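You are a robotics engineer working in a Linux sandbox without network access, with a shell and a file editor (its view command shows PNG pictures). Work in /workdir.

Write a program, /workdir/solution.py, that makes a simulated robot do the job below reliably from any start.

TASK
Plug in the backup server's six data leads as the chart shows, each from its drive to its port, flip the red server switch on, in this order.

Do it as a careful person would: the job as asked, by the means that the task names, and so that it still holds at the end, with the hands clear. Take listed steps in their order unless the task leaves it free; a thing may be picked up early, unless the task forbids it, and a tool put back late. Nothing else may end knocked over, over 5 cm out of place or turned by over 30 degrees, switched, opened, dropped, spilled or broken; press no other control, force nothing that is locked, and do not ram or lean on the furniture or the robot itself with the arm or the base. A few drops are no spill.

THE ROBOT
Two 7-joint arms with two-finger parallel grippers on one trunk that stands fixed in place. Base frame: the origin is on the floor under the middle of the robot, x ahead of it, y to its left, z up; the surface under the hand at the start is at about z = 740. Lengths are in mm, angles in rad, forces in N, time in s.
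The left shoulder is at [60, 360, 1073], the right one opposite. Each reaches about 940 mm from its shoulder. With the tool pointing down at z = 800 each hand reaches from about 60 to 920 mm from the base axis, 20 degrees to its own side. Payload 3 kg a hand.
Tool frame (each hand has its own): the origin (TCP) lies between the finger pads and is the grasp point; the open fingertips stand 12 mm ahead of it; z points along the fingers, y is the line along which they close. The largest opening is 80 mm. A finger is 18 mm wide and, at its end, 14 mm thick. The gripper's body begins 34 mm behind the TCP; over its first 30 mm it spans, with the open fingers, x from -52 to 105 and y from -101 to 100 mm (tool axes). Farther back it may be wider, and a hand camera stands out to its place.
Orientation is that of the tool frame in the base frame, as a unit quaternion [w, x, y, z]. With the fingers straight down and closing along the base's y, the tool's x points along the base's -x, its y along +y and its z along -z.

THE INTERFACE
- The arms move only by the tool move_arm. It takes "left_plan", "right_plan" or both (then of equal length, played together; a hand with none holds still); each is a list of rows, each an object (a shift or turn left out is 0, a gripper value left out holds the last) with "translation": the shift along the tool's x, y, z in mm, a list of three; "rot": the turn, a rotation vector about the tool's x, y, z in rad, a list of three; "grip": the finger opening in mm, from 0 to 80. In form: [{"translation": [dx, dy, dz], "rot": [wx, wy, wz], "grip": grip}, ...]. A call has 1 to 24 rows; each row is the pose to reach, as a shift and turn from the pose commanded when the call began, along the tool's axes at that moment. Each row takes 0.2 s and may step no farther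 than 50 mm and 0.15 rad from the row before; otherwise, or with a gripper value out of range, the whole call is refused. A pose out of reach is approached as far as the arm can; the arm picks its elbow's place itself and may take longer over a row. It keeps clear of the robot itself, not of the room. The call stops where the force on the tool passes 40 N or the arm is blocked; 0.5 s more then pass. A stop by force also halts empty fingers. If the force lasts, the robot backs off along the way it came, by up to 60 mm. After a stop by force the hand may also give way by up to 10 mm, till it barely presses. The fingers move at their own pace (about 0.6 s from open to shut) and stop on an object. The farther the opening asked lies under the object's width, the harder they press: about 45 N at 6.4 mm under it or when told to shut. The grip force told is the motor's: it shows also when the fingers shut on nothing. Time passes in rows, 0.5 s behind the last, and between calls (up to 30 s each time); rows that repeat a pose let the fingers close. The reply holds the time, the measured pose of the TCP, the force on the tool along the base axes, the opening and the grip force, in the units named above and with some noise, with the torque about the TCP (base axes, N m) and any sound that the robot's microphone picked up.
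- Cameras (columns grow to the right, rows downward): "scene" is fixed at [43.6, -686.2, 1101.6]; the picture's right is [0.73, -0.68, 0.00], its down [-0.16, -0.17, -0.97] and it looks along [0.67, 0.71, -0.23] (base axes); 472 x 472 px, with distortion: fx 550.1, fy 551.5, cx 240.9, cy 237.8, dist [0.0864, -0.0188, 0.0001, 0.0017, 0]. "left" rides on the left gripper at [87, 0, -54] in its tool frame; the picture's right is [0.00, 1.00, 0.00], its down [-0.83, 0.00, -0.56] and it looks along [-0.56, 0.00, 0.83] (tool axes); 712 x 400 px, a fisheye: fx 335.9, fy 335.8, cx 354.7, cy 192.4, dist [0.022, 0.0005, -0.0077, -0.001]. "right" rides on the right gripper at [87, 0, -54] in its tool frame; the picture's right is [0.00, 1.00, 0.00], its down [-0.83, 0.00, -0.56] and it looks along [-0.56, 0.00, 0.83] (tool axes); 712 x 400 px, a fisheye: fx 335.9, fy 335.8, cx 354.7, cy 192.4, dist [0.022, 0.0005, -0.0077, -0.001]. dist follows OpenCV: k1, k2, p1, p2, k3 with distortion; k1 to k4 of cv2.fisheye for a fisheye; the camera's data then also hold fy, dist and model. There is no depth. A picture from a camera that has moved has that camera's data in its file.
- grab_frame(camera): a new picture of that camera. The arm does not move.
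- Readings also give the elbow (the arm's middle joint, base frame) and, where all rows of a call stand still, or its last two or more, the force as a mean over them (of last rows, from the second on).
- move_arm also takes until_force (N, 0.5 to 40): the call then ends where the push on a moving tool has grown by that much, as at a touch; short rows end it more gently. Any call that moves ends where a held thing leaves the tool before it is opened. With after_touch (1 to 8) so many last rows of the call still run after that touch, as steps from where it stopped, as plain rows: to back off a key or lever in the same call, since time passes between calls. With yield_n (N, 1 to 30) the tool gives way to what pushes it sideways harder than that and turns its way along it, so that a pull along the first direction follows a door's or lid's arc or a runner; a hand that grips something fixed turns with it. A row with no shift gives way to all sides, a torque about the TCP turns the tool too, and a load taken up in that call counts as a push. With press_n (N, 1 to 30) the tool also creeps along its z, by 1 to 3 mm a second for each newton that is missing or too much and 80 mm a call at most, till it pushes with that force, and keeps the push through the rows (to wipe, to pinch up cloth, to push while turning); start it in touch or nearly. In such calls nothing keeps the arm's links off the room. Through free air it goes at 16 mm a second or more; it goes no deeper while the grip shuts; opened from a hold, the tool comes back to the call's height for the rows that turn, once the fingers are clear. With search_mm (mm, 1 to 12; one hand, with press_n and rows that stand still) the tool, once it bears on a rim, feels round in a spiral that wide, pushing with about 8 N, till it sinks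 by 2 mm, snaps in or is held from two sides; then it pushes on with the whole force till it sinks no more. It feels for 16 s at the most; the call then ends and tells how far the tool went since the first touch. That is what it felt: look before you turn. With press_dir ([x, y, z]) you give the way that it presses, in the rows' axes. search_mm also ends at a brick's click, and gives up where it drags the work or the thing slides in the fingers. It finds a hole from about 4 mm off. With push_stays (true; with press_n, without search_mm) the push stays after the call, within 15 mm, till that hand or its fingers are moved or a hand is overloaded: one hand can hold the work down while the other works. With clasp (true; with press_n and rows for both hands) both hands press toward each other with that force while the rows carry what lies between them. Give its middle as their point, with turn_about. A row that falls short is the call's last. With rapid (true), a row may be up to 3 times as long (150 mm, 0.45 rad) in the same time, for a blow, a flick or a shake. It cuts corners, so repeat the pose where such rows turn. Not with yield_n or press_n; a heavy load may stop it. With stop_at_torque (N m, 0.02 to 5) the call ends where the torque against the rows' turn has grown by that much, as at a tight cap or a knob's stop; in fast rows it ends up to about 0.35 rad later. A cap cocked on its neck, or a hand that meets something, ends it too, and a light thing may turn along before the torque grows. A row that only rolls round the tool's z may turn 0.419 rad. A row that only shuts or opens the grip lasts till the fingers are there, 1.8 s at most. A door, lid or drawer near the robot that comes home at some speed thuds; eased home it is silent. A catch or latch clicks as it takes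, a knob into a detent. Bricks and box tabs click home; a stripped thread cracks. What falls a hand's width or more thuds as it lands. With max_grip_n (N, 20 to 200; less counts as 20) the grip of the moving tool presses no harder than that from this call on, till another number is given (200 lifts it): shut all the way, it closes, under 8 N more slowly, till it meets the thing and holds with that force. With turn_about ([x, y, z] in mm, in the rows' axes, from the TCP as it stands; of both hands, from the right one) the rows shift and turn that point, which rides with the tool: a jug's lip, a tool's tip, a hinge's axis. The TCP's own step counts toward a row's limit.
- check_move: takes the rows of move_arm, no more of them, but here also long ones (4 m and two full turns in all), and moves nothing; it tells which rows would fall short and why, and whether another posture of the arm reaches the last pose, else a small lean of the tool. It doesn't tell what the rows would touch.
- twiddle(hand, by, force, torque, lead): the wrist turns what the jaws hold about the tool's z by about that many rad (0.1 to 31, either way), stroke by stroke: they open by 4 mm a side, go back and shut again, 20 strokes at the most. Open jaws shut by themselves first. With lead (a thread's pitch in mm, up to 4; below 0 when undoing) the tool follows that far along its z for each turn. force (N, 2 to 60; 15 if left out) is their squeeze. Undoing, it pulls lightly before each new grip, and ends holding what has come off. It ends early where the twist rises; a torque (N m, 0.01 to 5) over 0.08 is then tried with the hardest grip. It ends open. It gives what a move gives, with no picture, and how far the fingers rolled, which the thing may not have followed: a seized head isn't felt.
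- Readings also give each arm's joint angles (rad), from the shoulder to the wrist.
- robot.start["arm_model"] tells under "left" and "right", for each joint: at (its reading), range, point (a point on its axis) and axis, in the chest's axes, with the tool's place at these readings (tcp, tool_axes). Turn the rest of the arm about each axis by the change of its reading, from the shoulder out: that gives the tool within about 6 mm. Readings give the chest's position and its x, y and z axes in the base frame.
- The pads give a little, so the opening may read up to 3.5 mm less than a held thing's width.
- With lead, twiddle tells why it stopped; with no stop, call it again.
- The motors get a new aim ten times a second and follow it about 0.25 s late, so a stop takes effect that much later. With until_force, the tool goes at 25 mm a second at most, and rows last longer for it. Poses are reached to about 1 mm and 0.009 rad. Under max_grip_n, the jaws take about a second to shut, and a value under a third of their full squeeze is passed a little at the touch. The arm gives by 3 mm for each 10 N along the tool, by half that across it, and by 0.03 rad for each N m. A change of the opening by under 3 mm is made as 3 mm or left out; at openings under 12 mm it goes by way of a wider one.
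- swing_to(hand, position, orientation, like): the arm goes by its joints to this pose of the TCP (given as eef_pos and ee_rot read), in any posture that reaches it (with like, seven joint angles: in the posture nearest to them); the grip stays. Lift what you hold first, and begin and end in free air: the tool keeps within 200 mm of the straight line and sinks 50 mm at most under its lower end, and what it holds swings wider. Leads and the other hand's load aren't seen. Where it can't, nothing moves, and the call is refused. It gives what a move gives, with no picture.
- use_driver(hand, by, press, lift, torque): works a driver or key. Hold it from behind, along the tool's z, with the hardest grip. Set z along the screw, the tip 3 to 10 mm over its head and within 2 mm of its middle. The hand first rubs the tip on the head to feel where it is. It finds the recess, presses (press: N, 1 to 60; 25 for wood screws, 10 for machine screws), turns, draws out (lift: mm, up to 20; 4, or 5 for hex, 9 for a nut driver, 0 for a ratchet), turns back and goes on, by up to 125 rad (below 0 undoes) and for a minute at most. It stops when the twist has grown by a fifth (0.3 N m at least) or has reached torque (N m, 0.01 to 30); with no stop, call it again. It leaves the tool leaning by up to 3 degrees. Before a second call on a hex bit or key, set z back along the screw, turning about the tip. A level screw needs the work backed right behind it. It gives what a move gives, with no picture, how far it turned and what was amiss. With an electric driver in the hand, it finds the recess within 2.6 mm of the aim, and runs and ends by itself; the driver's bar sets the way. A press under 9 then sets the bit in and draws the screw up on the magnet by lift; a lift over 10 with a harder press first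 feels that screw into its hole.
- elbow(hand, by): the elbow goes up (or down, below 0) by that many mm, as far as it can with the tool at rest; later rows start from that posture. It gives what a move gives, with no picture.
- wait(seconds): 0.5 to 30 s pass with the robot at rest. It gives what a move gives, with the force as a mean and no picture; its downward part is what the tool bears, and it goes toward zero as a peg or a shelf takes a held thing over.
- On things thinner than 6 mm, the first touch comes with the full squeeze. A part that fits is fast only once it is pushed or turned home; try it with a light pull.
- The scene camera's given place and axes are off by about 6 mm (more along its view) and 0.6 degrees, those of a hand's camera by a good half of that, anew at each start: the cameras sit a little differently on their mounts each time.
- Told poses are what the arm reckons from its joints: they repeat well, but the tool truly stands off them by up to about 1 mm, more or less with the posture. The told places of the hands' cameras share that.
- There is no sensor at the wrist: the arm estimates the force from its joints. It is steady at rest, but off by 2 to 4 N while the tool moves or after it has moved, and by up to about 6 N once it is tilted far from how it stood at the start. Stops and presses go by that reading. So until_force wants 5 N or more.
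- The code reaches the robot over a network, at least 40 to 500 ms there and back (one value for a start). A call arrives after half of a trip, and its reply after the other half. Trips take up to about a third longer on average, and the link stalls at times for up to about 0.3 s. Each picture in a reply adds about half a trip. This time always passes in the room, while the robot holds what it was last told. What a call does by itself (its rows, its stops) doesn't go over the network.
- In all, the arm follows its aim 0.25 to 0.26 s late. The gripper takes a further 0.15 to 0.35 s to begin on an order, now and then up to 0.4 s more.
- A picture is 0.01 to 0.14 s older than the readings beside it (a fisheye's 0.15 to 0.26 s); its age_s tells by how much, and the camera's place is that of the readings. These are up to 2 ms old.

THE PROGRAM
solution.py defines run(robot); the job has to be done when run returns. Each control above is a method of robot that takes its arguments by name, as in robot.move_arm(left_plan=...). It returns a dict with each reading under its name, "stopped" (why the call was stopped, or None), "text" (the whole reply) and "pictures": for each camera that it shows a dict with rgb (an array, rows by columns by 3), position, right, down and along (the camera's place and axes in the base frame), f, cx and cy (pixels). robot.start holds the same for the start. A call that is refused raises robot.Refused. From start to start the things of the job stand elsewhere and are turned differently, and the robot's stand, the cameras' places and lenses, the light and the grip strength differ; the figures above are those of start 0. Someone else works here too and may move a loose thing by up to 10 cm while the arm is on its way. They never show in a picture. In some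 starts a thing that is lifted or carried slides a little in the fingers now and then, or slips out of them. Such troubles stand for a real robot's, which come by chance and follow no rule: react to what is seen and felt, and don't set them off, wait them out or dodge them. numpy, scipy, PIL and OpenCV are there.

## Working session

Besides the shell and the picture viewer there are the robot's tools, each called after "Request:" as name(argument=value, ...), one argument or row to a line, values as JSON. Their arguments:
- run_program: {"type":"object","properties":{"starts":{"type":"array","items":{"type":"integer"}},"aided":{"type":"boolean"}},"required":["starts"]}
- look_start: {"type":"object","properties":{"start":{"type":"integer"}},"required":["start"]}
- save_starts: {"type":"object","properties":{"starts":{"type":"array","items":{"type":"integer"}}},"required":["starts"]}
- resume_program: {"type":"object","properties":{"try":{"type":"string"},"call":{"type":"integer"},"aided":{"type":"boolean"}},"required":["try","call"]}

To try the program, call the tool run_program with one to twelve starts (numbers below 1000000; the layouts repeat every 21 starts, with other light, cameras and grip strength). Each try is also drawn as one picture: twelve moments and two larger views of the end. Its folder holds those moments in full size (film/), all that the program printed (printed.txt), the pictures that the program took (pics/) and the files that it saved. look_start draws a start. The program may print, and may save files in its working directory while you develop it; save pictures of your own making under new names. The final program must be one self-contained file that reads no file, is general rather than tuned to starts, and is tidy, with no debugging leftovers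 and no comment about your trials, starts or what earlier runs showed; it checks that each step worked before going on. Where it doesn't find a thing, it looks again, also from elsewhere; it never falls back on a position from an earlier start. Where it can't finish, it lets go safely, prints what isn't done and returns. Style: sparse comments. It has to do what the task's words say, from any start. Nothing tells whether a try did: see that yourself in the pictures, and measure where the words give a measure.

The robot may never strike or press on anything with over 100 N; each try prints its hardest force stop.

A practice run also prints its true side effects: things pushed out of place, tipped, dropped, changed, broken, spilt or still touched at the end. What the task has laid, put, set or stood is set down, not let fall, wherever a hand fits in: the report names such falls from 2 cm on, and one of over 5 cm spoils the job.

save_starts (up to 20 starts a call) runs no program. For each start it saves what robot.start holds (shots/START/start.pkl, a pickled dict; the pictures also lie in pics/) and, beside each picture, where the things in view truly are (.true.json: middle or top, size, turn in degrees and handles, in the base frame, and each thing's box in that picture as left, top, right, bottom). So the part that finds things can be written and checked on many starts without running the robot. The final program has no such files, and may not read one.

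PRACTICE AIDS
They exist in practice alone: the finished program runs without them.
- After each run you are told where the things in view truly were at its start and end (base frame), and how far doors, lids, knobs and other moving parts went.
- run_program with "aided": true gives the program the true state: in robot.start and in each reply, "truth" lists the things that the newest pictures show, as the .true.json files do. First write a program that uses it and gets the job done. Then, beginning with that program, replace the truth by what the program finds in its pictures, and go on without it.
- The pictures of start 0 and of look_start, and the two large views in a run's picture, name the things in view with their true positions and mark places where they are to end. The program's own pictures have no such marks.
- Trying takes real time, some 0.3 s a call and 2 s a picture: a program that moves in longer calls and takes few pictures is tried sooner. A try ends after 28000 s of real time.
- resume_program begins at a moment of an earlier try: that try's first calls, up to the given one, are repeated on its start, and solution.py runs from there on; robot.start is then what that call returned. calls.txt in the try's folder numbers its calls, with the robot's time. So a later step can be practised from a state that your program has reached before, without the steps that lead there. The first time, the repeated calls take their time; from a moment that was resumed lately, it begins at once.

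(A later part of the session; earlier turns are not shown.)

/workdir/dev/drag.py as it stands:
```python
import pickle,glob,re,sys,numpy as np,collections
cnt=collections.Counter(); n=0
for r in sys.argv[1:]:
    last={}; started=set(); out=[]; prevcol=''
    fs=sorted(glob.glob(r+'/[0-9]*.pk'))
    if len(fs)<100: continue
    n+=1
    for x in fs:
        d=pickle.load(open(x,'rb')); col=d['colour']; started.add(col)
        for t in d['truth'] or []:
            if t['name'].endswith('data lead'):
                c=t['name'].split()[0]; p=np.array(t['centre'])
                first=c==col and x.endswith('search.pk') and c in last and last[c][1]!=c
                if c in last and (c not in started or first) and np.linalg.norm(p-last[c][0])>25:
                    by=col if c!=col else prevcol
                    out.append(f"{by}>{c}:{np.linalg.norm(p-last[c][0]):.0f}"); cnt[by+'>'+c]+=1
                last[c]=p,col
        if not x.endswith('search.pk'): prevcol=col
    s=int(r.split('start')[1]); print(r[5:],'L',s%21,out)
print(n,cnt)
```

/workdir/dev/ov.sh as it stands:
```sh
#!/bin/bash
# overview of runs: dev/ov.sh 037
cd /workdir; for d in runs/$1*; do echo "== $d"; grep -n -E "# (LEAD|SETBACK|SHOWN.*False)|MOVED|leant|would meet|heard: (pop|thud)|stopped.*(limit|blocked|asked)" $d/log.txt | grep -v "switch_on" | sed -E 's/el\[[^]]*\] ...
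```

Request:
run_program(
  starts=[43,49,50,51,53,58,61,60,45,68,48,54],
  aided=true,
)

```text
start 43: the program ran to its end; ended at 1420 s after 767 calls; force stops 0; side effects: none; picture: runs/048_start43/film.png
truly, at the start (base frame, mm): red data lead middle [530.0, 175.0, 743.0]; red plug middle [429.0, 140.0, 746.0], turned -63.0 degrees; red plug middle [450.0, 97.0, 746.0], turned -63.0 degrees; yellow data lead middle [556.0, -221.0, 743.0]; yellow plug middle [448.0, -236.0, 746.0], turned -70.0 degrees; yellow plug middle [464.0, -281.0, 746.0], turned -70.0 degrees; green data lead middle [609.0, 414.0, 743.0]; green plug middle [535.0, 494.0, 746.0], turned -125.0 degrees; green plug middle [507.0, 455.0, 746.0], turned -125.0 degrees; blue data lead middle [622.0, -302.0, 743.0]; blue plug middle [516.0, -333.0, 746.0], turned -61.0 degrees; blue plug middle [539.0, -375.0, 746.0], turned -61.0 degrees; white data lead middle [576.0, 336.0, 743.0]; white plug middle [473.0, 375.0, 746.0], turned -97.0 degrees; white plug middle [468.0, 327.0, 746.0], turned -97.0 degrees; purple data lead middle [544.0, -151.0, 744.0]
truly, at the end (base frame, mm): red data lead middle [686.0, 96.0, 841.0]; red plug middle [612.0, 73.0, 792.0], turned -174.0 degrees; red plug middle [745.0, 129.0, 870.0], turned -175.0 degrees; yellow data lead middle [717.0, 0.0, 879.0]; yellow plug middle [748.0, 89.0, 870.0], turned -174.0 degrees; yellow plug middle [622.0, -7.0, 792.0], turned 6.0 degrees; green data lead middle [687.0, 91.0, 848.0]; green plug middle [607.0, 112.0, 792.0], turned -172.0 degrees; green plug middle [754.0, 49.0, 870.0], turned -175.0 degrees; blue data lead middle [692.0, -15.0, 835.0]; blue plug middle [758.0,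 9.0, 870.0], turned 7.0 degrees; blue plug middle [631.0, -86.0, 792.0], turned 9.0 degrees; white data lead middle [726.0, 36.0, 876.0]; white plug middle [617.0, 33.0, 792.0], turned -171.0 degrees; white plug middle [763.0, -30.0, 870.0], turned 8.0 degrees; purple data lead middle [711.0, -8.0, 879.0]
truly, parts that move: red server switch turns from 0 (shut) to 26 (open) degrees: -0 at the start, -0 to -0 on the way, -0 at the end
switch truth [] 16
All six leads are plugged in, and the server is on.

start 49: the program ran to its end; ended at 1422 s after 705 calls; force stops 0; side effects: none; picture: runs/048_start49/film.png
truly, at the start (base frame, mm): red data lead middle [593.0, 179.0, 743.0]; red plug middle [485.0, 196.0, 746.0], turned -86.0 degrees; red plug middle [488.0, 148.0, 746.0], turned -86.0 degrees; yellow data lead middle [613.0, -374.0, 743.0]; yellow plug middle [504.0, -358.0, 746.0], turned -86.0 degrees; yellow plug middle [508.0, -405.0, 746.0], turned -86.0 degrees; green data lead middle [694.0, 408.0, 743.0]; green plug middle [585.0, 399.0, 746.0], turned -73.0 degrees; green plug middle [600.0, 353.0, 746.0], turned -73.0 degrees; blue data lead middle [663.0, -546.0, 743.0]; blue plug middle [582.0, -472.0, 746.0], turned -120.0 degrees; blue plug middle [558.0, -514.0, 746.0], turned -120.0 degrees; white data lead middle [745.0, 239.0, 743.0]; white plug middle [654.0, 300.0, 746.0], turned -111.0 degrees; white plug middle [637.0, 255.0, 746.0], turned -111.0 degrees; purple data lead middle [561.0, -228.0, 743.0]
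truly, at the end (base frame, mm): red data lead middle [706.0, -18.0, 887.0]; red plug middle [755.0, 54.0, 870.0], turned -179.0 degrees; red plug middle [619.0, 8.0, 792.0], turned 2.0 degrees; yellow data lead middle [718.0, -73.0, 876.0]; yellow plug middle [757.0, 14.0, 870.0], turned -178.0 degrees; yellow plug middle [622.0, -72.0, 792.0], turned 1.0 degrees; green data lead middle [693.0, 9.0, 849.0]; green plug middle [617.0, 48.0, 792.0], turned -177.0 degrees; green plug middle [759.0, -26.0, 870.0], turned -179.0 degrees; blue data lead middle [695.0, -86.0, 840.0]; blue plug middle [761.0, -66.0, 870.0], turned 4.0 degrees; blue plug middle [626.0, -152.0, 792.0], turned 5.0 degrees; white data lead middle [727.0, -27.0, 874.0]; white plug middle [621.0, -32.0, 792.0], turned -176.0 degrees; white plug middle [763.0, -106.0, 870.0], turned 4.0 degrees; purple data lead middle [703.0, -79.0, 902.0]
truly, parts that move: red server switch turns from 0 (shut) to 26 (open) degrees: 26 at the start, 26 to 26 on the way, 26 at the end
switch truth [26.0] 16
All six leads are plugged in, and the server is on.

start 50: the program ran to its end; ended at 1097 s after 727 calls; force stops 1, the hardest at 40 N; side effects: none; picture: runs/048_start50/film.png
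truly, at the start (base frame, mm): red data lead middle [505.0, 300.0, 743.0]; red plug middle [395.0, 299.0, 746.0], turned -77.0 degrees; red plug middle [406.0, 252.0, 746.0], turned -77.0 degrees; yellow data lead middle [762.0, -204.0, 743.0]; yellow plug middle [654.0, -233.0, 746.0], turned -66.0 degrees; yellow plug middle [679.0, -270.0, 746.0], turned -62.0 degrees; green data lead middle [586.0, 487.0, 743.0]; green plug middle [484.0, 525.0, 746.0], turned -98.0 degrees; green plug middle [477.0, 478.0, 746.0], turned -98.0 degrees; blue data lead middle [609.0, -421.0, 743.0]; blue plug middle [526.0, -350.0, 746.0], turned -118.0 degrees; blue plug middle [504.0, -393.0, 746.0], turned -118.0 degrees; white data lead middle [586.0, 384.0, 743.0]; white plug middle [481.0, 414.0, 746.0], turned -93.0 degrees; white plug middle [478.0, 366.0, 746.0], turned -93.0 degrees; purple data lead middle [644.0, -159.0, 743.0]
truly, at the end (base frame, mm): red data lead middle [568.0, 97.0, 887.0]; red plug middle [619.0, 171.0, 870.0], turned -177.0 degrees; red plug middle [483.0, 124.0, 792.0], turned 3.0 degrees; yellow data lead middle [554.0, 67.0, 858.0]; yellow plug middle [488.0, 44.0, 792.0], turned -178.0 degrees; yellow plug middle [621.0, 131.0, 870.0], turned -178.0 degrees; green data lead middle [549.0, 84.0, 873.0]; green plug middle [623.0, 92.0, 870.0], turned -177.0 degrees; green plug middle [481.0, 164.0, 792.0], turned 2.0 degrees; blue data lead middle [560.0, 31.0, 841.0]; blue plug middle [625.0, 52.0, 870.0], turned 4.0 degrees; blue plug middle [492.0, -36.0, 792.0], turned 5.0 degrees; white data lead middle [590.0, 95.0, 874.0]; white plug middle [486.0, 84.0, 792.0], turned -175.0 degrees; white plug middle [628.0, 12.0, 870.0],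 turned 4.0 degrees; purple data lead middle [568.0, 37.0, 892.0]
switch truth [] 16
All six leads are plugged in, and the server is on.

start 51: the program ran to its end; ended at 1368 s after 710 calls; force stops 0; side effects: none; picture: runs/048_start51/film.png
truly, at the start (base frame, mm): red data lead middle [595.0, 103.0, 743.0]; red plug middle [488.0, 120.0, 746.0], turned -89.0 degrees; red plug middle [489.0, 72.0, 746.0], turned -89.0 degrees; yellow data lead middle [572.0, -307.0, 743.0]; yellow plug middle [483.0, -261.0, 746.0], turned -59.0 degrees; yellow plug middle [508.0, -302.0, 746.0], turned -59.0 degrees; green data lead middle [723.0, 321.0, 743.0]; green plug middle [625.0, 369.0, 746.0], turned -104.0 degrees; green plug middle [614.0, 322.0, 746.0], turned -104.0 degrees; blue data lead middle [724.0, -519.0, 743.0]; blue plug middle [624.0, -476.0, 746.0], turned -101.0 degrees; blue plug middle [615.0, -523.0, 746.0], turned -101.0 degrees; white data lead middle [635.0, 247.0, 743.0]; white plug middle [526.0, 234.0, 746.0], turned -71.0 degrees; white plug middle [542.0, 189.0, 746.0], turned -71.0 degrees; purple data lead middle [742.0, -316.0, 743.0]
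truly, at the end (base frame, mm): red data lead middle [757.0, -60.0, 879.0]; red plug middle [671.0, -19.0, 792.0], turned 165.0 degrees; red plug middle [814.0, -14.0, 870.0], turned -15.0 degrees; yellow data lead middle [734.0, -88.0, 850.0]; yellow plug middle [804.0, -53.0, 870.0], turned -16.0 degrees; yellow plug middle [651.0, -97.0, 792.0], turned -15.0 degrees; green data lead middle [736.0, -71.0, 844.0]; green plug middle [794.0, -91.0, 870.0], turned 164.0 degrees; green plug middle [680.0, 19.0, 792.0], turned -15.0 degrees; blue data lead middle [720.0, -127.0, 829.0]; blue plug middle [632.0, -174.0, 792.0], turned 168.0 degrees; blue plug middle [785.0, -130.0, 870.0], turned -13.0 degrees; white data lead middle [725.0, -119.0, 838.0]; white plug middle [775.0, -169.0, 870.0], turned -12.0 degrees; white plug middle [661.0, -58.0, 792.0], turned -15.0 degrees; purple data lead middle [709.0, -195.0, 839.0]
truly, parts that move: red server switch turns from 0 (shut) to 26 (open) degrees: 25.7 at the start, 25.7 to 25.7 on the way, 25.7 at the end
switch truth [25.7] 16
All six leads are plugged in, and the server is on.

start 53: the program ran to its end; ended at 1112 s after 720 calls; force stops 0; side effects: none; picture: runs/048_start53/film.png
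truly, at the start (base frame, mm): red data lead middle [536.0, 259.0, 743.0]; red plug middle [424.0, 277.0, 746.0], turned -67.0 degrees; red plug middle [443.0, 233.0, 746.0], turned -67.0 degrees; yellow data lead middle [516.0, -275.0, 743.0]; yellow plug middle [403.0, -265.0, 746.0], turned -60.0 degrees; yellow plug middle [427.0, -306.0, 746.0], turned -60.0 degrees; green data lead middle [540.0, 443.0, 743.0]; green plug middle [437.0, 408.0, 746.0], turned -58.0 degrees; green plug middle [462.0, 367.0, 746.0], turned -58.0 degrees; blue data lead middle [711.0, -403.0, 743.0]; blue plug middle [603.0, -423.0, 746.0], turned -67.0 degrees; blue plug middle [622.0, -467.0, 746.0], turned -67.0 degrees; white data lead middle [679.0, 322.0, 743.0]; white plug middle [570.0, 335.0, 746.0], turned -84.0 degrees; white plug middle [575.0, 287.0, 746.0], turned -84.0 degrees; purple data lead middle [676.0, -218.0, 743.0]
truly, at the end (base frame, mm): red data lead middle [568.0, 108.0, 895.0]; red plug middle [511.0, 56.0, 792.0], turned -2.0 degrees; red plug middle [651.0, 89.0, 870.0], turned 175.0 degrees; yellow data lead middle [598.0, -35.0, 875.0]; yellow plug middle [648.0, 48.0, 870.0], turned 177.0 degrees; yellow plug middle [506.0, -23.0, 792.0], turned -5.0 degrees; green data lead middle [585.0, 64.0, 853.0]; green plug middle [513.0, 96.0, 792.0], turned 178.0 degrees; green plug middle [647.0, 9.0, 870.0], turned 175.0 degrees; blue data lead middle [576.0, -27.0, 851.0]; blue plug middle [503.0, -104.0, 793.0], turned 177.0 degrees; blue plug middle [644.0, -31.0, 870.0], turned -2.0 degrees; white data lead middle [612.0, 17.0, 864.0]; white plug middle [510.0, 17.0, 793.0], turned 178.0 degrees; white plug middle [642.0, -70.0, 871.0],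 turned -3.0 degrees; purple data lead middle [595.0, -38.0, 879.0]
truly, parts that move: red server switch turns from 0 (shut) to 26 (open) degrees: 26 at the start, 26 to 26 on the way, 26 at the end
switch truth [26.0] 8
All six leads are plugged in, and the server is on.

start 58: the program ran to its end; ended at 1431 s after 924 calls; force stops 1, the hardest at 40 N; side effects: none; picture: runs/048_start58/film.png
truly, at the start (base frame, mm): red data lead middle [725.0, 141.0, 744.0]; red plug middle [618.0, 167.0, 746.0], turned -91.0 degrees; red plug middle [618.0, 119.0, 746.0], turned -90.0 degrees; yellow data lead middle [564.0, -380.0, 743.0]; yellow plug middle [457.0, -360.0, 746.0], turned -88.0 degrees; yellow plug middle [458.0, -407.0, 746.0], turned -88.0 degrees; green data lead middle [659.0, 289.0, 743.0]; green plug middle [566.0, 347.0, 746.0], turned -109.0 degrees; green plug middle [550.0, 302.0, 746.0], turned -110.0 degrees; blue data lead middle [796.0, -565.0, 743.0]; blue plug middle [711.0, -497.0, 746.0], turned -116.0 degrees; blue plug middle [690.0, -540.0, 746.0], turned -116.0 degrees; white data lead middle [652.0, 184.0, 743.0]; white plug middle [543.0, 185.0, 746.0], turned -79.0 degrees; white plug middle [553.0, 138.0, 746.0], turned -79.0 degrees; purple data lead middle [672.0, -318.0, 743.0]
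truly, at the end (base frame, mm): red data lead middle [616.0, -32.0, 914.0]; red plug middle [685.0, 30.0, 870.0], turned -178.0 degrees; red plug middle [550.0, -17.0, 792.0], turned -177.0 degrees; yellow data lead middle [646.0, -96.0, 872.0]; yellow plug middle [687.0, -10.0, 870.0], turned -178.0 degrees; yellow plug middle [554.0, -97.0, 792.0], turned 3.0 degrees; green data lead middle [603.0, -54.0, 876.0]; green plug middle [689.0, -49.0, 870.0], turned -178.0 degrees; green plug middle [547.0, 22.0, 792.0], turned 1.0 degrees; blue data lead middle [608.0, -81.0, 875.0]; blue plug middle [558.0, -177.0, 792.0], turned 5.0 degrees; blue plug middle [692.0, -89.0, 870.0], turned 5.0 degrees; white data lead middle [655.0, -46.0, 876.0]; white plug middle [552.0, -57.0, 792.0], turned -175.0 degrees; white plug middle [695.0, -129.0, 870.0], turned 3.0 degrees; purple data lead middle [624.0, -117.0, 916.0]
truly, parts that move: red server switch turns from 0 (shut) to 26 (open) degrees: 26 at the start, 26 to 26 on the way, 26 at the end
switch truth [26.0] 16
All six leads are plugged in, and the server is on.

start 61: the program ran to its end; ended at 1500 s after 824 calls; force stops 0; side effects: none; picture: runs/048_start61/film.png
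truly, at the start (base frame, mm): red data lead middle [817.0, 166.0, 743.0]; red plug middle [708.0, 174.0, 746.0], turned -81.0 degrees; red plug middle [715.0, 127.0, 746.0], turned -82.0 degrees; yellow data lead middle [768.0, -401.0, 743.0]; yellow plug middle [657.0, -386.0, 746.0], turned -80.0 degrees; yellow plug middle [665.0, -433.0, 746.0], turned -80.0 degrees; green data lead middle [620.0, 313.0, 743.0]; green plug middle [532.0, 255.0, 746.0], turned -51.0 degrees; green plug middle [562.0, 217.0, 746.0], turned -51.0 degrees; blue data lead middle [599.0, -505.0, 743.0]; blue plug middle [505.0, -449.0, 746.0], turned -108.0 degrees; blue plug middle [490.0, -494.0, 746.0], turned -108.0 degrees; white data lead middle [738.0, 225.0, 743.0]; white plug middle [652.0, 282.0, 746.0], turned -122.0 degrees; white plug middle [627.0, 242.0, 746.0], turned -122.0 degrees; purple data lead middle [864.0, -293.0, 743.0]
truly, at the end (base frame, mm): red data lead middle [720.0, -45.0, 883.0]; red plug middle [777.0, 19.0, 870.0], turned 176.0 degrees; red plug middle [636.0, -8.0, 792.0], turned -6.0 degrees; yellow data lead middle [723.0, -103.0, 875.0]; yellow plug middle [773.0, -21.0, 870.0], turned 174.0 degrees; yellow plug middle [628.0, -87.0, 792.0], turned -7.0 degrees; green data lead middle [691.0, -68.0, 867.0]; green plug middle [769.0, -60.0, 870.0], turned 174.0 degrees; green plug middle [640.0, 32.0, 792.0], turned 173.0 degrees; blue data lead middle [697.0, -108.0, 837.0]; blue plug middle [766.0, -100.0, 870.0], turned -4.0 degrees; blue plug middle [621.0, -167.0, 792.0], turned -3.0 degrees; white data lead middle [735.0, -50.0, 864.0]; white plug middle [632.0, -48.0, 792.0], turned 177.0 degrees; white plug middle [762.0, -140.0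, 870.0], turned -5.0 degrees; purple data lead middle [712.0, -106.0, 885.0]
truly, parts that move: red server switch turns from 0 (shut) to 26 (open) degrees: 26 at the start, 26 to 26 on the way, 26 at the end
switch truth [26.0] 16
All six leads are plugged in, and the server is on.

start 60: the program ran to its end; ended at 1146 s after 739 calls; force stops 1, the hardest at 40 N; side effects: none; picture: runs/048_start60/film.png
truly, at the start (base frame, mm): red data lead middle [665.0, 176.0, 743.0]; red plug middle [566.0, 222.0, 746.0], turned -103.0 degrees; red plug middle [556.0, 176.0, 746.0], turned -103.0 degrees; yellow data lead middle [726.0, -412.0, 743.0]; yellow plug middle [642.0, -342.0, 746.0], turned -117.0 degrees; yellow plug middle [620.0, -385.0, 746.0], turned -117.0 degrees; green data lead middle [568.0, 239.0, 743.0]; green plug middle [462.0, 267.0, 746.0], turned -92.0 degrees; green plug middle [460.0, 219.0, 746.0], turned -92.0 degrees; blue data lead middle [597.0, -563.0, 743.0]; blue plug middle [525.0, -481.0, 746.0], turned -126.0 degrees; blue plug middle [497.0, -519.0, 746.0], turned -126.0 degrees; white data lead middle [672.0, 287.0, 743.0]; white plug middle [573.0, 334.0, 746.0], turned -103.0 degrees; white plug middle [562.0, 288.0, 746.0], turned -103.0 degrees; purple data lead middle [614.0, -234.0, 743.0]
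truly, at the end (base frame, mm): red data lead middle [662.0, -30.0, 886.0]; red plug middle [713.0, 42.0, 870.0], turned -177.0 degrees; red plug middle [576.0, -2.0, 792.0], turned 1.0 degrees; yellow data lead middle [674.0, -85.0, 875.0]; yellow plug middle [714.0, 2.0, 870.0], turned -179.0 degrees; yellow plug middle [578.0, -82.0, 792.0], turned 1.0 degrees; green data lead middle [637.0, -46.0, 874.0]; green plug middle [715.0, -38.0, 870.0], turned -179.0 degrees; green plug middle [575.0, 38.0, 792.0], turned 0.0 degrees; blue data lead middle [650.0, -97.0, 840.0]; blue plug middle [716.0, -78.0, 870.0], turned 3.0 degrees; blue plug middle [580.0, -162.0, 792.0], turned 3.0 degrees; white data lead middle [681.0, -36.0, 874.0]; white plug middle [577.0, -42.0, 792.0], turned -177.0 degrees; white plug middle [717.0, -118.0, 870.0], turned 3.0 degrees; purple data lead middle [663.0, -90.0, 890.0]
truly, parts that move: red server switch turns from 0 (shut) to 26 (open) degrees: 26 at the start, 26 to 26 on the way, 26 at the end
switch truth [26.0] 16
All six leads are plugged in, and the server is on.

start 45: the program ran to its end; ended at 1390 s after 921 calls; force stops 0; side effects: none; picture: runs/048_start45/film.png
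truly, at the start (base frame, mm): red data lead middle [543.0, 94.0, 743.0]; red plug middle [435.0, 85.0, 746.0], turned -76.0 degrees; red plug middle [447.0, 39.0, 746.0], turned -76.0 degrees; yellow data lead middle [739.0, -409.0, 743.0]; yellow plug middle [636.0, -372.0, 746.0], turned -97.0 degrees; yellow plug middle [630.0, -420.0, 746.0], turned -97.0 degrees; green data lead middle [670.0, 424.0, 743.0]; green plug middle [570.0, 379.0, 746.0], turned -53.0 degrees; green plug middle [599.0, 341.0, 746.0], turned -53.0 degrees; blue data lead middle [517.0, -428.0, 743.0]; blue plug middle [413.0, -462.0, 746.0], turned -59.0 degrees; blue plug middle [438.0, -503.0, 746.0], turned -59.0 degrees; white data lead middle [725.0, 249.0, 743.0]; white plug middle [616.0, 250.0, 746.0], turned -78.0 degrees; white plug middle [625.0, 204.0, 746.0], turned -78.0 degrees; purple data lead middle [546.0, -273.0, 743.0]
truly, at the end (base frame, mm): red data lead middle [711.0, -49.0, 885.0]; red plug middle [620.0, -22.0, 792.0], turned 176.0 degrees; red plug middle [760.0, 12.0, 870.0], turned -3.0 degrees; yellow data lead middle [689.0, -84.0, 854.0]; yellow plug middle [617.0, -102.0, 792.0], turned 176.0 degrees; yellow plug middle [758.0, -28.0, 870.0], turned 177.0 degrees; green data lead middle [690.0, -66.0, 864.0]; green plug middle [756.0, -68.0, 870.0], turned 176.0 degrees; green plug middle [622.0, 18.0, 792.0], turned -4.0 degrees; blue data lead middle [690.0, -105.0, 843.0]; blue plug middle [614.0, -182.0, 792.0], turned 179.0 degrees; blue plug middle [755.0, -108.0, 870.0], turned -1.0 degrees; white data lead middle [723.0, -58.0, 863.0]; white plug middle [619.0, -62.0, 792.0], turned 180.0 degrees; white plug middle [753.0, -147.0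, 870.0], turned -1.0 degrees; purple data lead middle [695.0, -115.0, 903.0]
truly, parts that move: red server switch turns from 0 (shut) to 26 (open) degrees: 25.6 at the start, 25.6 to 25.6 on the way, 25.6 at the end
switch truth [25.6] 16
All six leads are plugged in, and the server is on.

start 68: the program ran to its end; ended at 1317 s after 757 calls; force stops 1, the hardest at 40 N; side effects: none; picture: runs/048_start68/film.png
truly, at the start (base frame, mm): red data lead middle [542.0, 169.0, 743.0]; red plug middle [435.0, 154.0, 746.0], turned -73.0 degrees; red plug middle [449.0, 108.0, 746.0], turned -73.0 degrees; yellow data lead middle [535.0, -308.0, 743.0]; yellow plug middle [434.0, -275.0, 746.0], turned -53.0 degrees; yellow plug middle [463.0, -314.0, 746.0], turned -53.0 degrees; green data lead middle [598.0, 365.0, 743.0]; green plug middle [516.0, 437.0, 746.0], turned -119.0 degrees; green plug middle [493.0, 395.0, 746.0], turned -119.0 degrees; blue data lead middle [686.0, -485.0, 743.0]; blue plug middle [576.0, -485.0, 746.0], turned -77.0 degrees; blue plug middle [587.0, -532.0, 746.0], turned -77.0 degrees; white data lead middle [578.0, 243.0, 743.0]; white plug middle [474.0, 209.0, 746.0], turned -59.0 degrees; white plug middle [498.0, 168.0, 746.0], turned -59.0 degrees; purple data lead middle [675.0, -284.0, 743.0]
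truly, at the end (base frame, mm): red data lead middle [714.0, -28.0, 893.0]; red plug middle [623.0, -6.0, 792.0], turned 178.0 degrees; red plug middle [762.0, 30.0, 870.0], turned -3.0 degrees; yellow data lead middle [697.0, -64.0, 890.0]; yellow plug middle [621.0, -86.0, 792.0], turned -1.0 degrees; yellow plug middle [761.0, -10.0, 870.0], turned -180.0 degrees; green data lead middle [685.0, -56.0, 874.0]; green plug middle [760.0, -50.0, 870.0], turned 177.0 degrees; green plug middle [624.0, 34.0, 792.0], turned -4.0 degrees; blue data lead middle [693.0, -106.0, 840.0]; blue plug middle [759.0, -90.0, 870.0], turned 0.0 degrees; blue plug middle [619.0, -166.0, 792.0], turned 0.0 degrees; white data lead middle [727.0, -48.0, 873.0]; white plug middle [623.0, -46.0, 792.0], turned 180.0 degrees; white plug middle [758.0, -130.0, 870.0], turned 0.0 degrees; purple data lead middle [696.0, -100.0, 899.0]
truly, parts that move: red server switch turns from 0 (shut) to 26 (open) degrees: -0 at the start, -0 to 26 on the way, 26 at the end
switch truth [26.0] 11
All six leads are plugged in, and the server is on.

start 48: the program ran to its end; ended at 1446 s after 835 calls; force stops 1, the hardest at 46 N; side effects: none; picture: runs/048_start48/film.png
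truly, at the start (base frame, mm): red data lead middle [630.0, 116.0, 743.0]; red plug middle [524.0, 141.0, 746.0], turned -91.0 degrees; red plug middle [523.0, 93.0, 746.0], turned -91.0 degrees; yellow data lead middle [589.0, -316.0, 743.0]; yellow plug middle [480.0, -307.0, 746.0], turned -82.0 degrees; yellow plug middle [487.0, -355.0, 746.0], turned -82.0 degrees; green data lead middle [655.0, 270.0, 743.0]; green plug middle [577.0, 347.0, 746.0], turned -122.0 degrees; green plug middle [552.0, 306.0, 746.0], turned -122.0 degrees; blue data lead middle [554.0, -415.0, 743.0]; blue plug middle [445.0, -425.0, 746.0], turned -72.0 degrees; blue plug middle [460.0, -471.0, 746.0], turned -72.0 degrees; white data lead middle [587.0, 282.0, 746.0]; white plug middle [475.0, 274.0, 746.0], turned -53.0 degrees; white plug middle [504.0, 236.0, 746.0], turned -53.0 degrees; purple data lead middle [744.0, -313.0, 743.0]
truly, at the end (base frame, mm): red data lead middle [648.0, -71.0, 881.0]; red plug middle [690.0, 3.0, 870.0], turned -175.0 degrees; red plug middle [558.0, -52.0, 792.0], turned 6.0 degrees; yellow data lead middle [662.0, -128.0, 874.0]; yellow plug middle [694.0, -37.0, 870.0], turned -175.0 degrees; yellow plug middle [566.0, -131.0, 792.0], turned 5.0 degrees; green data lead middle [623.0, -90.0, 872.0]; green plug middle [698.0, -77.0, 870.0], turned -176.0 degrees; green plug middle [553.0, -12.0, 792.0], turned 4.0 degrees; blue data lead middle [636.0, -123.0, 847.0]; blue plug middle [575.0, -211.0, 792.0], turned -172.0 degrees; blue plug middle [703.0, -116.0, 870.0], turned 8.0 degrees; white data lead middle [671.0, -71.0, 867.0]; white plug middle [562.0, -92.0, 792.0], turned 4.0 degrees; white plug middle [708.0, -156.0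, 870.0], turned 8.0 degrees; purple data lead middle [652.0, -132.0, 888.0]
truly, parts that move: red server switch turns from 0 (shut) to 26 (open) degrees: 26 at the start, 26 to 26 on the way, 26 at the end
switch truth [26.0] 12
All six leads are plugged in, and the server is on.

start 54: the program ran to its end; ended at 1336 s after 750 calls; force stops 0; side effects: none; picture: runs/048_start54/film.png
truly, at the start (base frame, mm): red data lead middle [678.0, 156.0, 743.0]; red plug middle [594.0, 225.0, 746.0], turned -117.0 degrees; red plug middle [572.0, 183.0, 746.0], turned -117.0 degrees; yellow data lead middle [577.0, -340.0, 743.0]; yellow plug middle [464.0, -339.0, 746.0], turned -57.0 degrees; yellow plug middle [490.0, -379.0, 746.0], turned -57.0 degrees; green data lead middle [516.0, 353.0, 743.0]; green plug middle [431.0, 421.0, 746.0], turned -112.0 degrees; green plug middle [409.0, 378.0, 746.0], turned -116.0 degrees; blue data lead middle [508.0, -429.0, 743.0]; blue plug middle [398.0, -438.0, 746.0], turned -73.0 degrees; blue plug middle [413.0, -484.0, 746.0], turned -73.0 degrees; white data lead middle [563.0, 332.0, 744.0]; white plug middle [455.0, 317.0, 746.0], turned -69.0 degrees; white plug middle [471.0, 271.0, 746.0], turned -71.0 degrees; purple data lead middle [681.0, -300.0, 743.0]
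truly, at the end (base frame, mm): red data lead middle [655.0, -20.0, 869.0]; red plug middle [563.0, 4.0, 792.0], turned 174.0 degrees; red plug middle [704.0, 33.0, 870.0], turned -6.0 degrees; yellow data lead middle [656.0, -83.0, 879.0]; yellow plug middle [701.0, -7.0, 870.0], turned -7.0 degrees; yellow plug middle [557.0, -76.0, 793.0], turned -6.0 degrees; green data lead middle [639.0, -42.0, 867.0]; green plug middle [567.0, 44.0, 792.0], turned 173.0 degrees; green plug middle [698.0, -47.0, 870.0], turned -6.0 degrees; blue data lead middle [629.0, -97.0, 828.0]; blue plug middle [551.0, -155.0, 792.0], turned 177.0 degrees; blue plug middle [694.0, -87.0, 870.0], turned -4.0 degrees; white data lead middle [664.0, -37.0, 864.0]; white plug middle [560.0, -36.0, 792.0], turned 177.0 degrees; white plug middle [692.0, -126.0, 870.0], turned -4.0 degrees; purple data lead middle [644.0, -94.0, 883.0]
truly, parts that move: red server switch turns from 0 (shut) to 26 (open) degrees: -0 at the start, -0 to 26 on the way, 26 at the end
switch truth [26.0] 16
All six leads are plugged in, and the server is on.
```

```bash
cd /workdir; dev/ov.sh 048; python3 dev/drag.py runs/048* | tail -14; diff -r src dev/src_047 && echo same
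```

```text
== runs/048_start43
15:blue 137:white 254:green 377:yellow 514:red 624:purple 
== runs/048_start45
15:blue 
132:   # SETBACK insert the blue plug did not go in
149: 235.7 bunplug move r p[ 755 -113  909] hd88 ln50 w16.2 F[ 3  1 -3]  heard: pop
252:white 403:green 534:yellow 641:red 768:purple 
== runs/048_start48
15:blue 125:white 
188: 322.5 whanging move r p[ 399 -143 1241] hd90 ln1 w0.0 F[ 1 -3  1]  heard: thud, thud | | stopped in row 5 (right hand): the force on the tool passed its limit at 46 N 
189:   # SETBACK hanging the plug slipped out of the right hand
318:green 430:yellow 536:red 
625:   # SETBACK to_drive the plug slipped out of the left hand
690:purple 
== runs/048_start49
15:blue 126:white 247:green 358:yellow 455:red 566:purple 
== runs/048_start50
16:blue 127:white 260:green 374:yellow 476:red 583:purple 
== runs/048_start51
15:blue 128:white 244:green 341:yellow 456:red 568:purple 
== runs/048_start53
15:blue 129:white 259:green 367:yellow 471:red 579:purple 
== runs/048_start54
15:blue 125:white 261:green 370:yellow 485:red 615:purple 
== runs/048_start58
15:blue 127:white 244:green 351:yellow 450:red 
460: 697.0 rpick move l p[575 112 765] hd73 ln2 w30.0 F[ 1 -2  3]  stopped in row 9 (left hand): the force on the tool changed by as much as was asked
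465: 704.4 rpick move l p[592 134 764] hd73 ln0 w15.0 F[1 0 3]  stopped in row 7 (left hand): the force on the tool changed by as much as was asked
467:   # SETBACK pick the red plug was not taken
484: 749.2 rpick move l p[574 112 765] hd73 ln1 w30.0 F[ 0 -2  5]  stopped in row 8 (left hand): the force on the tool changed by as much as was asked
489: 757.1 rpick move l p[592 135 764] hd73 ln1 w15.0 F[0 0 1]  stopped in row 7 (left hand): the force on the tool changed by as much as was asked
491:   # SETBACK pick the red plug was not taken
532: 836.0 rpick move l p[575 112 765] hd73 ln1 w30.0 F[0 0 4]  stopped in row 8 (left hand): the force on the tool changed by as much as was asked
537: 844.2 rpick move l p[592 135 764] hd73 ln1 w15.0 F[-1  0  2]  stopped in row 7 (left hand): the force on the tool changed by as much as was asked
539:   # SETBACK pick the red plug was not taken
580: 921.5 rpick move l p[575 111 765] hd73 ln2 w30.0 F[ 0 -1  5]  stopped in row 9 (left hand): the force on the tool changed by as much as was asked
585: 928.6 rpick move l p[592 135 764] hd73 ln1 w15.0 F[1 0 2]  stopped in row 7 (left hand): the force on the tool changed by as much as was asked
587:   # SETBACK pick the red plug was not taken
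630:1007.9 rpick move l p[575 112 765] hd73 ln1 w30.0 F[ 0 -1  2]  stopped in row 8 (left hand): the force on the tool changed by as much as was asked
637:1018.3 rhoist move l p[583 109 791] hd73 ln1 w1.9 F[2 0 0]  | stopped in row 4 (left hand): the force on the tool passed its limit at 40 N 
638:   # SETBACK hoist a move ended early: stopped in row 4 (left hand): the force on the tool passed its limit at 40 N 
730:purple 
822:   # SETBACK to_drive the plug slipped out of the right hand

== runs/048_start60
15:blue 129:white 250:green 372:yellow 491:red 599:purple 
== runs/048_start61
15:blue 
122:   # SETBACK insert the blue plug did not go in
139: 265.5 bunplug move r p[ 766 -106  908] hd85 ln50 w16.0 F[-1 -1  0]  heard: pop
243:white 357:green 473:yellow 572:red 680:purple 
== runs/048_start68
15:blue 133:white 261:green 371:yellow 481:red 605:purple 
048_start43 L 1 []
048_start45 L 3 []
048_start48 L 6 ['yellow>purple:71']
048_start49 L 7 []
048_start50 L 8 []
048_start51 L 9 []
048_start53 L 11 []
048_start54 L 12 []
048_start58 L 16 ['white>red:81']
048_start60 L 18 ['green>red:94']
048_start61 L 19 []
048_start68 L 5 []
12 Counter({'yellow>purple': 1, 'white>red': 1, 'green>red': 1})
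same
```

```bash
cd /workdir; sed -n '450,470p;622,660p' runs/048_start58/log.txt | sed -E 's/el\[[^]]*\] q\[[^]]*\]//; s/stops so far[^|]*//; s/; the commanded pose.*//; s/\(the readings[^)]*\)//' | cut -c1-260; ls runs/048_start58 | grep -E "_r(home|search|pick)" | tr '\n' ' '; grep -n "SERVER_BOXES =" -A3 src/b_server.py
```

```text
   # LEAD red
 683.4 rpick swin l p[ 470  350 1070] hd0 ln8 w30.0 F[ 0 -1  2]  
 684.2 rpick swin r p[ 470 -427 1070] hd-0 ln8 w26.0 F[-1  0  0]  
   # TABLE 121 [(0.93, [575.0, 112.0], 'd[ 0.4 -0.9  0.1] yaw2 tilt90/90'), (0.93, [608.0, 110.0], 'd[-0.1 -0.8  0. ] yaw3 tilt90/90')]
   # TABLE 122 [(0.69, [610.0, 113.0], 'd[ 1.4  2.5 -0. ] yaw-0 tilt90/90')]
 689.2 rhome_in swin l p[ 575  111 1040] hd76 ln0 w30.0 F[ 2  0 -1]  
 690.2 rhome_in move l p[ 575  111 1040] hd76 ln0 w25.1 F[ 2  0 -1]  
 692.2 rhome_in move l p[574 112 835] hd76 ln0 w25.1 F[0 0 1]  
   # TABLE 123 [(0.96, [574.0, 113.0], 'd[-0.2  0.5  0.1] yaw-1 tilt90/90'), (0.95, [608.0, 111.0], 'd[-0.4  0.8  0.1] yaw-1 tilt90/90')]
 694.7 rpick move l p[574 113 778] hd73 ln0 w30.0 F[1 1 2]  
 697.0 rpick move l p[575 112 765] hd73 ln2 w30.0 F[ 1 -2  3]  stopped in row 9 (left hand): the force on the tool changed by as much as was asked
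 698.8 rpick move l p[575 112 765] hd73 ln2 w26.0 F[ 1 -2  4]  
 700.2 rpick move l p[575 111 764] hd73 ln2 w46.2 F[ 1 -1  4]  
 701.1 rpick move l p[574 113 776] hd73 ln1 w46.2 F[-1 -1  0]  
 702.5 rpick move l p[592 135 774] hd73 ln1 w15.0 F[0 0 1]  
 704.4 rpick move l p[592 134 764] hd73 ln0 w15.0 F[1 0 3]  stopped in row 7 (left hand): the force on the tool changed by as much as was asked
 706.2 rpick move l p[593 134 764] hd73 ln1 w26.0 F[1 0 3]  
   # SETBACK pick the red plug was not taken
 707.3 rwithdraw move l p[592 134 764] hd73 ln1 w30.0 F[1 1 3]  
 718.4 rrise move l p[ 592  133 1022] hd73 ln1 w30.0 F[0 0 0]  
 729.5 rrise move l p[ 592  349 1071] hd73 ln1 w30.0 F[1 0 0]  
 995.0 rsearch swin r p[ 470 -428 1070] hd-0 ln8 w30.0 F[0 0 0]  
 998.1 rhome_in swin l p[ 583  124 1040] hd73 ln0 w30.0 F[1 0 1]  
 999.0 rhome_in move l p[ 583  124 1040] hd73 ln0 w25.1 F[ 0 -1  1]  
1001.0 rhome_in move l p[583 125 835] hd73 ln0 w25.1 F[ 1 -1  1]  
   # TABLE 153 [(0.99, [606.0, 105.0], 'd[ 0.1 -0.6  0.5] yaw-0 tilt89/90'), (0.99, [574.0, 112.0], 'd[-0.3 -0.2  0.2] yaw-1 tilt90/90')]
1003.2 rhome_in move l p[574 112 835] hd73 ln0 w25.1 F[1 1 0]  
   # TABLE 154 [(0.99, [574.0, 112.0], 'd[-0.5 -0.1  0.3] yaw-1 tilt90/90'), (0.98, [606.0, 105.0], 'd[ 0.  -0.5  0.3] yaw-1 tilt90/90')]
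1005.6 rpick move l p[573 112 777] hd73 ln0 w30.0 F[ 0  0 -1]  
1007.9 rpick move l p[575 112 765] hd73 ln1 w30.0 F[ 0 -1  2]  stopped in row 8 (left hand): the force on the tool changed by as much as was asked
1009.4 rpick move l p[574 112 765] hd73 ln1 w26.0 F[1 0 3]  
1011.0 rpick move l p[574 112 765] hd73 ln1 w46.2 F[1 0 3]  
1011.8 rpick move l p[573 113 776] hd73 ln1 w46.2 F[ 1  1 -1]  
1013.1 rpick move l p[590 134 774] hd73 ln1 w15.0 F[ 1 -1  0]  
1015.5 rpick move l p[590 135 753] hd73 ln0 w15.0 F[0 1 2]  
1017.0 rpick move l p[590 135 753] hd73 ln1 w1.9 F[0 1 2]  
1018.3 rhoist move l p[583 109 791] hd73 ln1 w1.9 F[2 0 0]  | stopped in row 4 (left hand): the force on the tool passed its limit at 40 N 
   # SETBACK hoist a move ended early: stopped in row 4 (left hand): the force on the tool passed its limit at 40 N 
1019.5 rwithdraw move r p[ 470 -428 1070] hd-0 ln8 w30.0 F[ 0 -1 -1]  
1020.8 rrise move r p[ 470 -428 1070] hd-0 ln8 w30.0 F[ 0 -1 -1]  
1021.6 rrise swin r p[ 470 -428 1070] hd-0 ln8 w30.0 F[ 0 -1 -1]  
1024.8 rhoist move l p[ 522  187 1032] hd-1 ln1 w1.9 F[ 1 -1  1]  
1027.8 rhoist move l p[ 517  200 1286] hd-90 ln1 w1.9 F[2 0 0]  
1030.1 rhoist move l p[ 397   65 1285] hd-90 ln0 w1.9 F[ 1  0 -1]  
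1033.7 rcatch swin r p[ 430 -200 1010] hd120 ln35 w30.0 F[-1 -2 -1]  
1034.7 rcatch move r p[ 430 -200 1010] hd120 ln35 w50.0 F[-1 -2 -1]  
1036.3 rhanging swin r p[ 480  -53 1004] hd146 ln43 w50.0 F[-1 -2  0]  
1037.1 rhanging move r p[ 480  -54 1004] hd146 ln43 w50.0 F[ 0 -2  0]  
1038.5 rhanging swin r p[ 453  -81 1005] hd123 ln43 w50.0 F[ 0 -2  0]  
1039.2 rhanging move r p[ 453  -81 1005] hd123 ln43 w50.0 F[ 0 -2  0]  
1040.7 rhanging swin r p[ 418  -96 1005] hd100 ln43 w50.0 F[ 0 -2 -1]  
1041.4 rhanging move r p[ 418  -96 1005] hd100 ln43 w50.0 F[ 0 -1 -1]  
   # shares [0.98, 0.95, 0.91] d[ 1.3  1.4 -1.6] yaw3 tilt2/2
   # HANG 157 [-5. 31.  9.] d[ 1.3  1.4 -1.6] yaw3 tilt2/2 bend [4. 1. 0.]
   # TWIST 0
1043.5 rcatch swin r p[428  -6 944] hd131 ln48 w50.0 F[ 0 -2  0]  
1044.3 rcatch move r p[428  -7 945] hd131 ln48 w50.0 F[-1 -2  0]  
   # NEAR 158 [0.98, 0.92, 0.9, 0.93] d[ 1.3  1.5 -1.4] yaw2 tilt3/2
1046.4 rcatch move r p[399  27 946] hd130 ln49 w50.0 F[ 0 -2  0]  
   # AROUND 159 moved [ 0.5 -0.1  0.9] d[ 2.7  0.2 -1.4] yaw-0 tilt3/2
121l_rsearch.pk 122r_rsearch.pk 123l_rhome_in.pk 124l_rsearch.pk 125r_rsearch.pk 126l_rhome_in.pk 127l_rsearch.pk 128r_rsearch.pk 129l_rsearch.pk 130r_rsearch.pk 131l_rsearch.pk 132r_rsearch.pk 133l_rsearch.pk 134r_rsearch.pk 135l_rhome_in.pk 136l_rsearch.pk 137r_rsearch.pk 138l_rsearch.pk 139r_rsearch.pk 140l_rsearch.pk 141r_rsearch.pk 142l_rsearch.pk 143r_rsearch.pk 144l_rhome_in.pk 145l_rsearch.pk 146r_rsearch.pk 147l_rsearch.pk 148r_rsearch.pk 149l_rsearch.pk 150r_rsearch.pk 151l_rsearch.pk 152r_rsearch.pk 153l_rhome_in.pk 154l_rhome_in.pk 12:SERVER_BOXES = [((-60, -150, 740), (178, 150, 770)), ((-98, -146, 740), (-52, -84, 786)),
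13-                ((-14, -112, 740), (14, 112, 781)), ((80, -122, 740), (176, 122, 822)),
14-                ((93, -111, 740), (165, 111, 858))]
15-CHART_LEAN = 22 * DEG
```

```bash
cd /workdir; sed -n '501,545p' runs/047_start80/log.txt | sed -E 's/el\[[^]]*\] q\[[^]]*\]//; s/stops so far[^|]*//; s/; the commanded pose.*//; s/\(the readings[^)]*\)//' | cut -c1-260; ls runs/047_start80 | grep -E "_r(home|search|pick)" | tr '\n' ' '; cat dev/show.py
```

```text
   # LEAD red
1001.7 rpick swin l p[ 470  350 1070] hd-0 ln8 w30.1 F[-1  1  0]  
1002.9 rpick swin r p[ 470 -407 1070] hd-0 ln8 w25.9 F[ 1  0 -2]  
   # TABLE 133 [(0.91, [539.0, 141.0], 'd[ 0.1  0.2 -1. ] yaw-1 tilt90/87'), (0.88, [551.0, 166.0], 'd[ 0.1 -1.   0.1] yaw2 tilt90/90')]
   # TABLE 134 [(0.56, [533.0, 144.0], 'd[-5.2  2.2 -0.7] yaw-89 tilt90/87'), (0.54, [594.0, 126.0], 'd[ 55.5 -15.1  -1.1] yaw23 tilt90/87'), (0.52, [558.0, 152.0], 'd[  6.3 -14.7  -0. ] yaw-6 tilt90/90')]
1008.4 rhome_in swin l p[ 539  141 1040] hd-9 ln1 w30.1 F[-3  2  0]  
1010.0 rhome_in move l p[ 539  141 1040] hd-9 ln0 w25.2 F[ 0  1 -1]  
1012.4 rhome_in move l p[538 142 835] hd-9 ln0 w25.2 F[1 0 0]  
   # TABLE 135 [(0.92, [550.0, 167.0], 'd[-1.5 -0.   0.5] yaw-0 tilt90/90'), (0.83, [538.0, 142.0], 'd[-0.8  0.9 -0.4] yaw1 tilt89/87')]
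1016.1 rpick move l p[538 142 777] hd-7 ln0 w25.2 F[-1  1  2]  
1018.7 rpick move l p[538 142 764] hd-7 ln0 w25.2 F[-1  2  0]  stopped in row 8 (left hand): the force on the tool changed by as much as was asked
1020.2 rpick move l p[538 142 764] hd-7 ln0 w25.2 F[0 2 1]  
1022.1 rpick move l p[537 142 764] hd-7 ln0 w46.4 F[-1  1  3]  
1023.3 rpick move l p[537 142 776] hd-7 ln1 w46.2 F[0 0 0]  
1025.1 rpick move l p[566 138 775] hd-7 ln0 w15.1 F[1 4 0]  
1027.7 rpick move l p[566 138 764] hd-7 ln0 w15.1 F[1 2 3]  stopped in row 7 (left hand): the force on the tool changed by as much as was asked
1029.8 rpick move l p[565 139 764] hd-7 ln0 w26.2 F[2 2 1]  
   # SETBACK pick the red plug was not taken
1031.4 rwithdraw move l p[565 139 764] hd-7 ln0 w30.3 F[0 1 1]  
1043.0 rrise move l p[ 564  139 1022] hd-7 ln0 w30.3 F[-1  1  0]  
1054.4 rrise move l p[ 565  351 1069] hd-7 ln0 w30.3 F[-1  2  1]  
1055.9 rrise swin l p[ 470  350 1070] hd0 ln8 w30.3 F[-1 -1  1]  
1057.7 rwithdraw move r p[ 470 -407 1070] hd-0 ln8 w30.0 F[0 0 0]  
1059.5 rrise move r p[ 470 -407 1070] hd-0 ln8 w30.0 F[0 0 0]  
1060.7 rrise swin r p[ 470 -407 1070] hd-0 ln8 w30.0 F[0 0 0]  
1062.4 rpick swin l p[ 470  350 1070] hd0 ln8 w30.3 F[0 0 1]  
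1063.6 rpick swin r p[ 470 -407 1070] hd-0 ln8 w30.0 F[0 0 1]  
   # TABLE 136 [(0.96, [539.0, 142.0], 'd[ 0.4 -0.3 -1. ] yaw-1 tilt90/87'), (0.95, [552.0, 169.0], 'd[-0.3 -0.5  0.1] yaw1 tilt90/90')]
   # TABLE 137 [(0.61, [549.0, 171.0], 'd[-3.2  1.3  0.1] yaw-3 tilt90/90'), (0.6, [536.0, 141.0], 'd[-2.  -0.6 -0.8] yaw3 tilt90/87'), (0.56, [603.0, 127.0], 'd[ 64.1 -15.1  -1. ] yaw20 tilt90/87')]
1069.1 rhome_in swin l p[ 552  168 1040] hd-37 ln0 w30.3 F[0 2 0]  
1070.5 rhome_in move l p[ 552  169 1040] hd-37 ln0 w25.3 F[0 2 0]  
1072.8 rhome_in move l p[552 169 835] hd-37 ln0 w25.3 F[ 1  3 -1]  
   # TABLE 138 [(0.95, [538.0, 143.0], 'd[-0.4  1.3 -0.6] yaw-2 tilt90/87'), (0.83, [551.0, 171.0], 'd[-1.4  1.2  0.4] yaw-0 tilt90/90')]
1076.3 rpick move l p[551 171 777] hd-38 ln0 w25.3 F[0 1 0]  
1079.0 rpick move l p[552 171 764] hd-38 ln0 w25.2 F[0 2 2]  stopped in row 8 (left hand): the force on the tool changed by as much as was asked
1080.6 rpick move l p[552 171 764] hd-38 ln0 w25.2 F[0 2 2]  
1082.6 rpick move l p[552 171 764] hd-38 ln0 w46.2 F[0 1 0]  
1083.7 rpick move l p[551 171 777] hd-38 ln0 w46.2 F[0 1 0]  
1085.5 rpick move l p[572 153 775] hd-38 ln1 w15.1 F[0 2 1]  
1088.4 rpick move l p[573 153 756] hd-38 ln0 w15.3 F[-2  3  8]  
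1090.3 rpick move l p[572 152 756] hd-38 ln0 w3.8 F[-1 -2  7]  
1091.5 rdraw_out move l p[572 154 777] hd-38 ln0 w3.8 F[1 1 0]  
1102.1 rdraw_out move l p[384 302 787] hd-38 ln20 w3.8 F[0 0 0]  
1107.0 rhoist move l p[ 399  300 1286] hd-90 ln0 w3.8 F[ 0  2 -1]  
1110.3 rhoist move l p[ 398   64 1284] hd-90 ln0 w3.8 F[-2  1  0]  
133l_rsearch.pk 134r_rsearch.pk 135l_rhome_in.pk 136l_rsearch.pk 137r_rsearch.pk 138l_rhome_in.pk exec(open('/workdir/dev/lib.py').read())
cols,s=int(sys.argv[1]),float(sys.argv[2])
montage([shown(load(f),s) for f in sys.argv[3:]],cols)
```

```bash
cd /workdir; python3 dev/show.py 2 1 runs/048_start58/121l_rsearch.pk runs/048_start58/123l_rhome_in.pk runs/047_start80/135l_rhome_in.pk runs/047_start80/138l_rhome_in.pk
```

```text
(no output)
```

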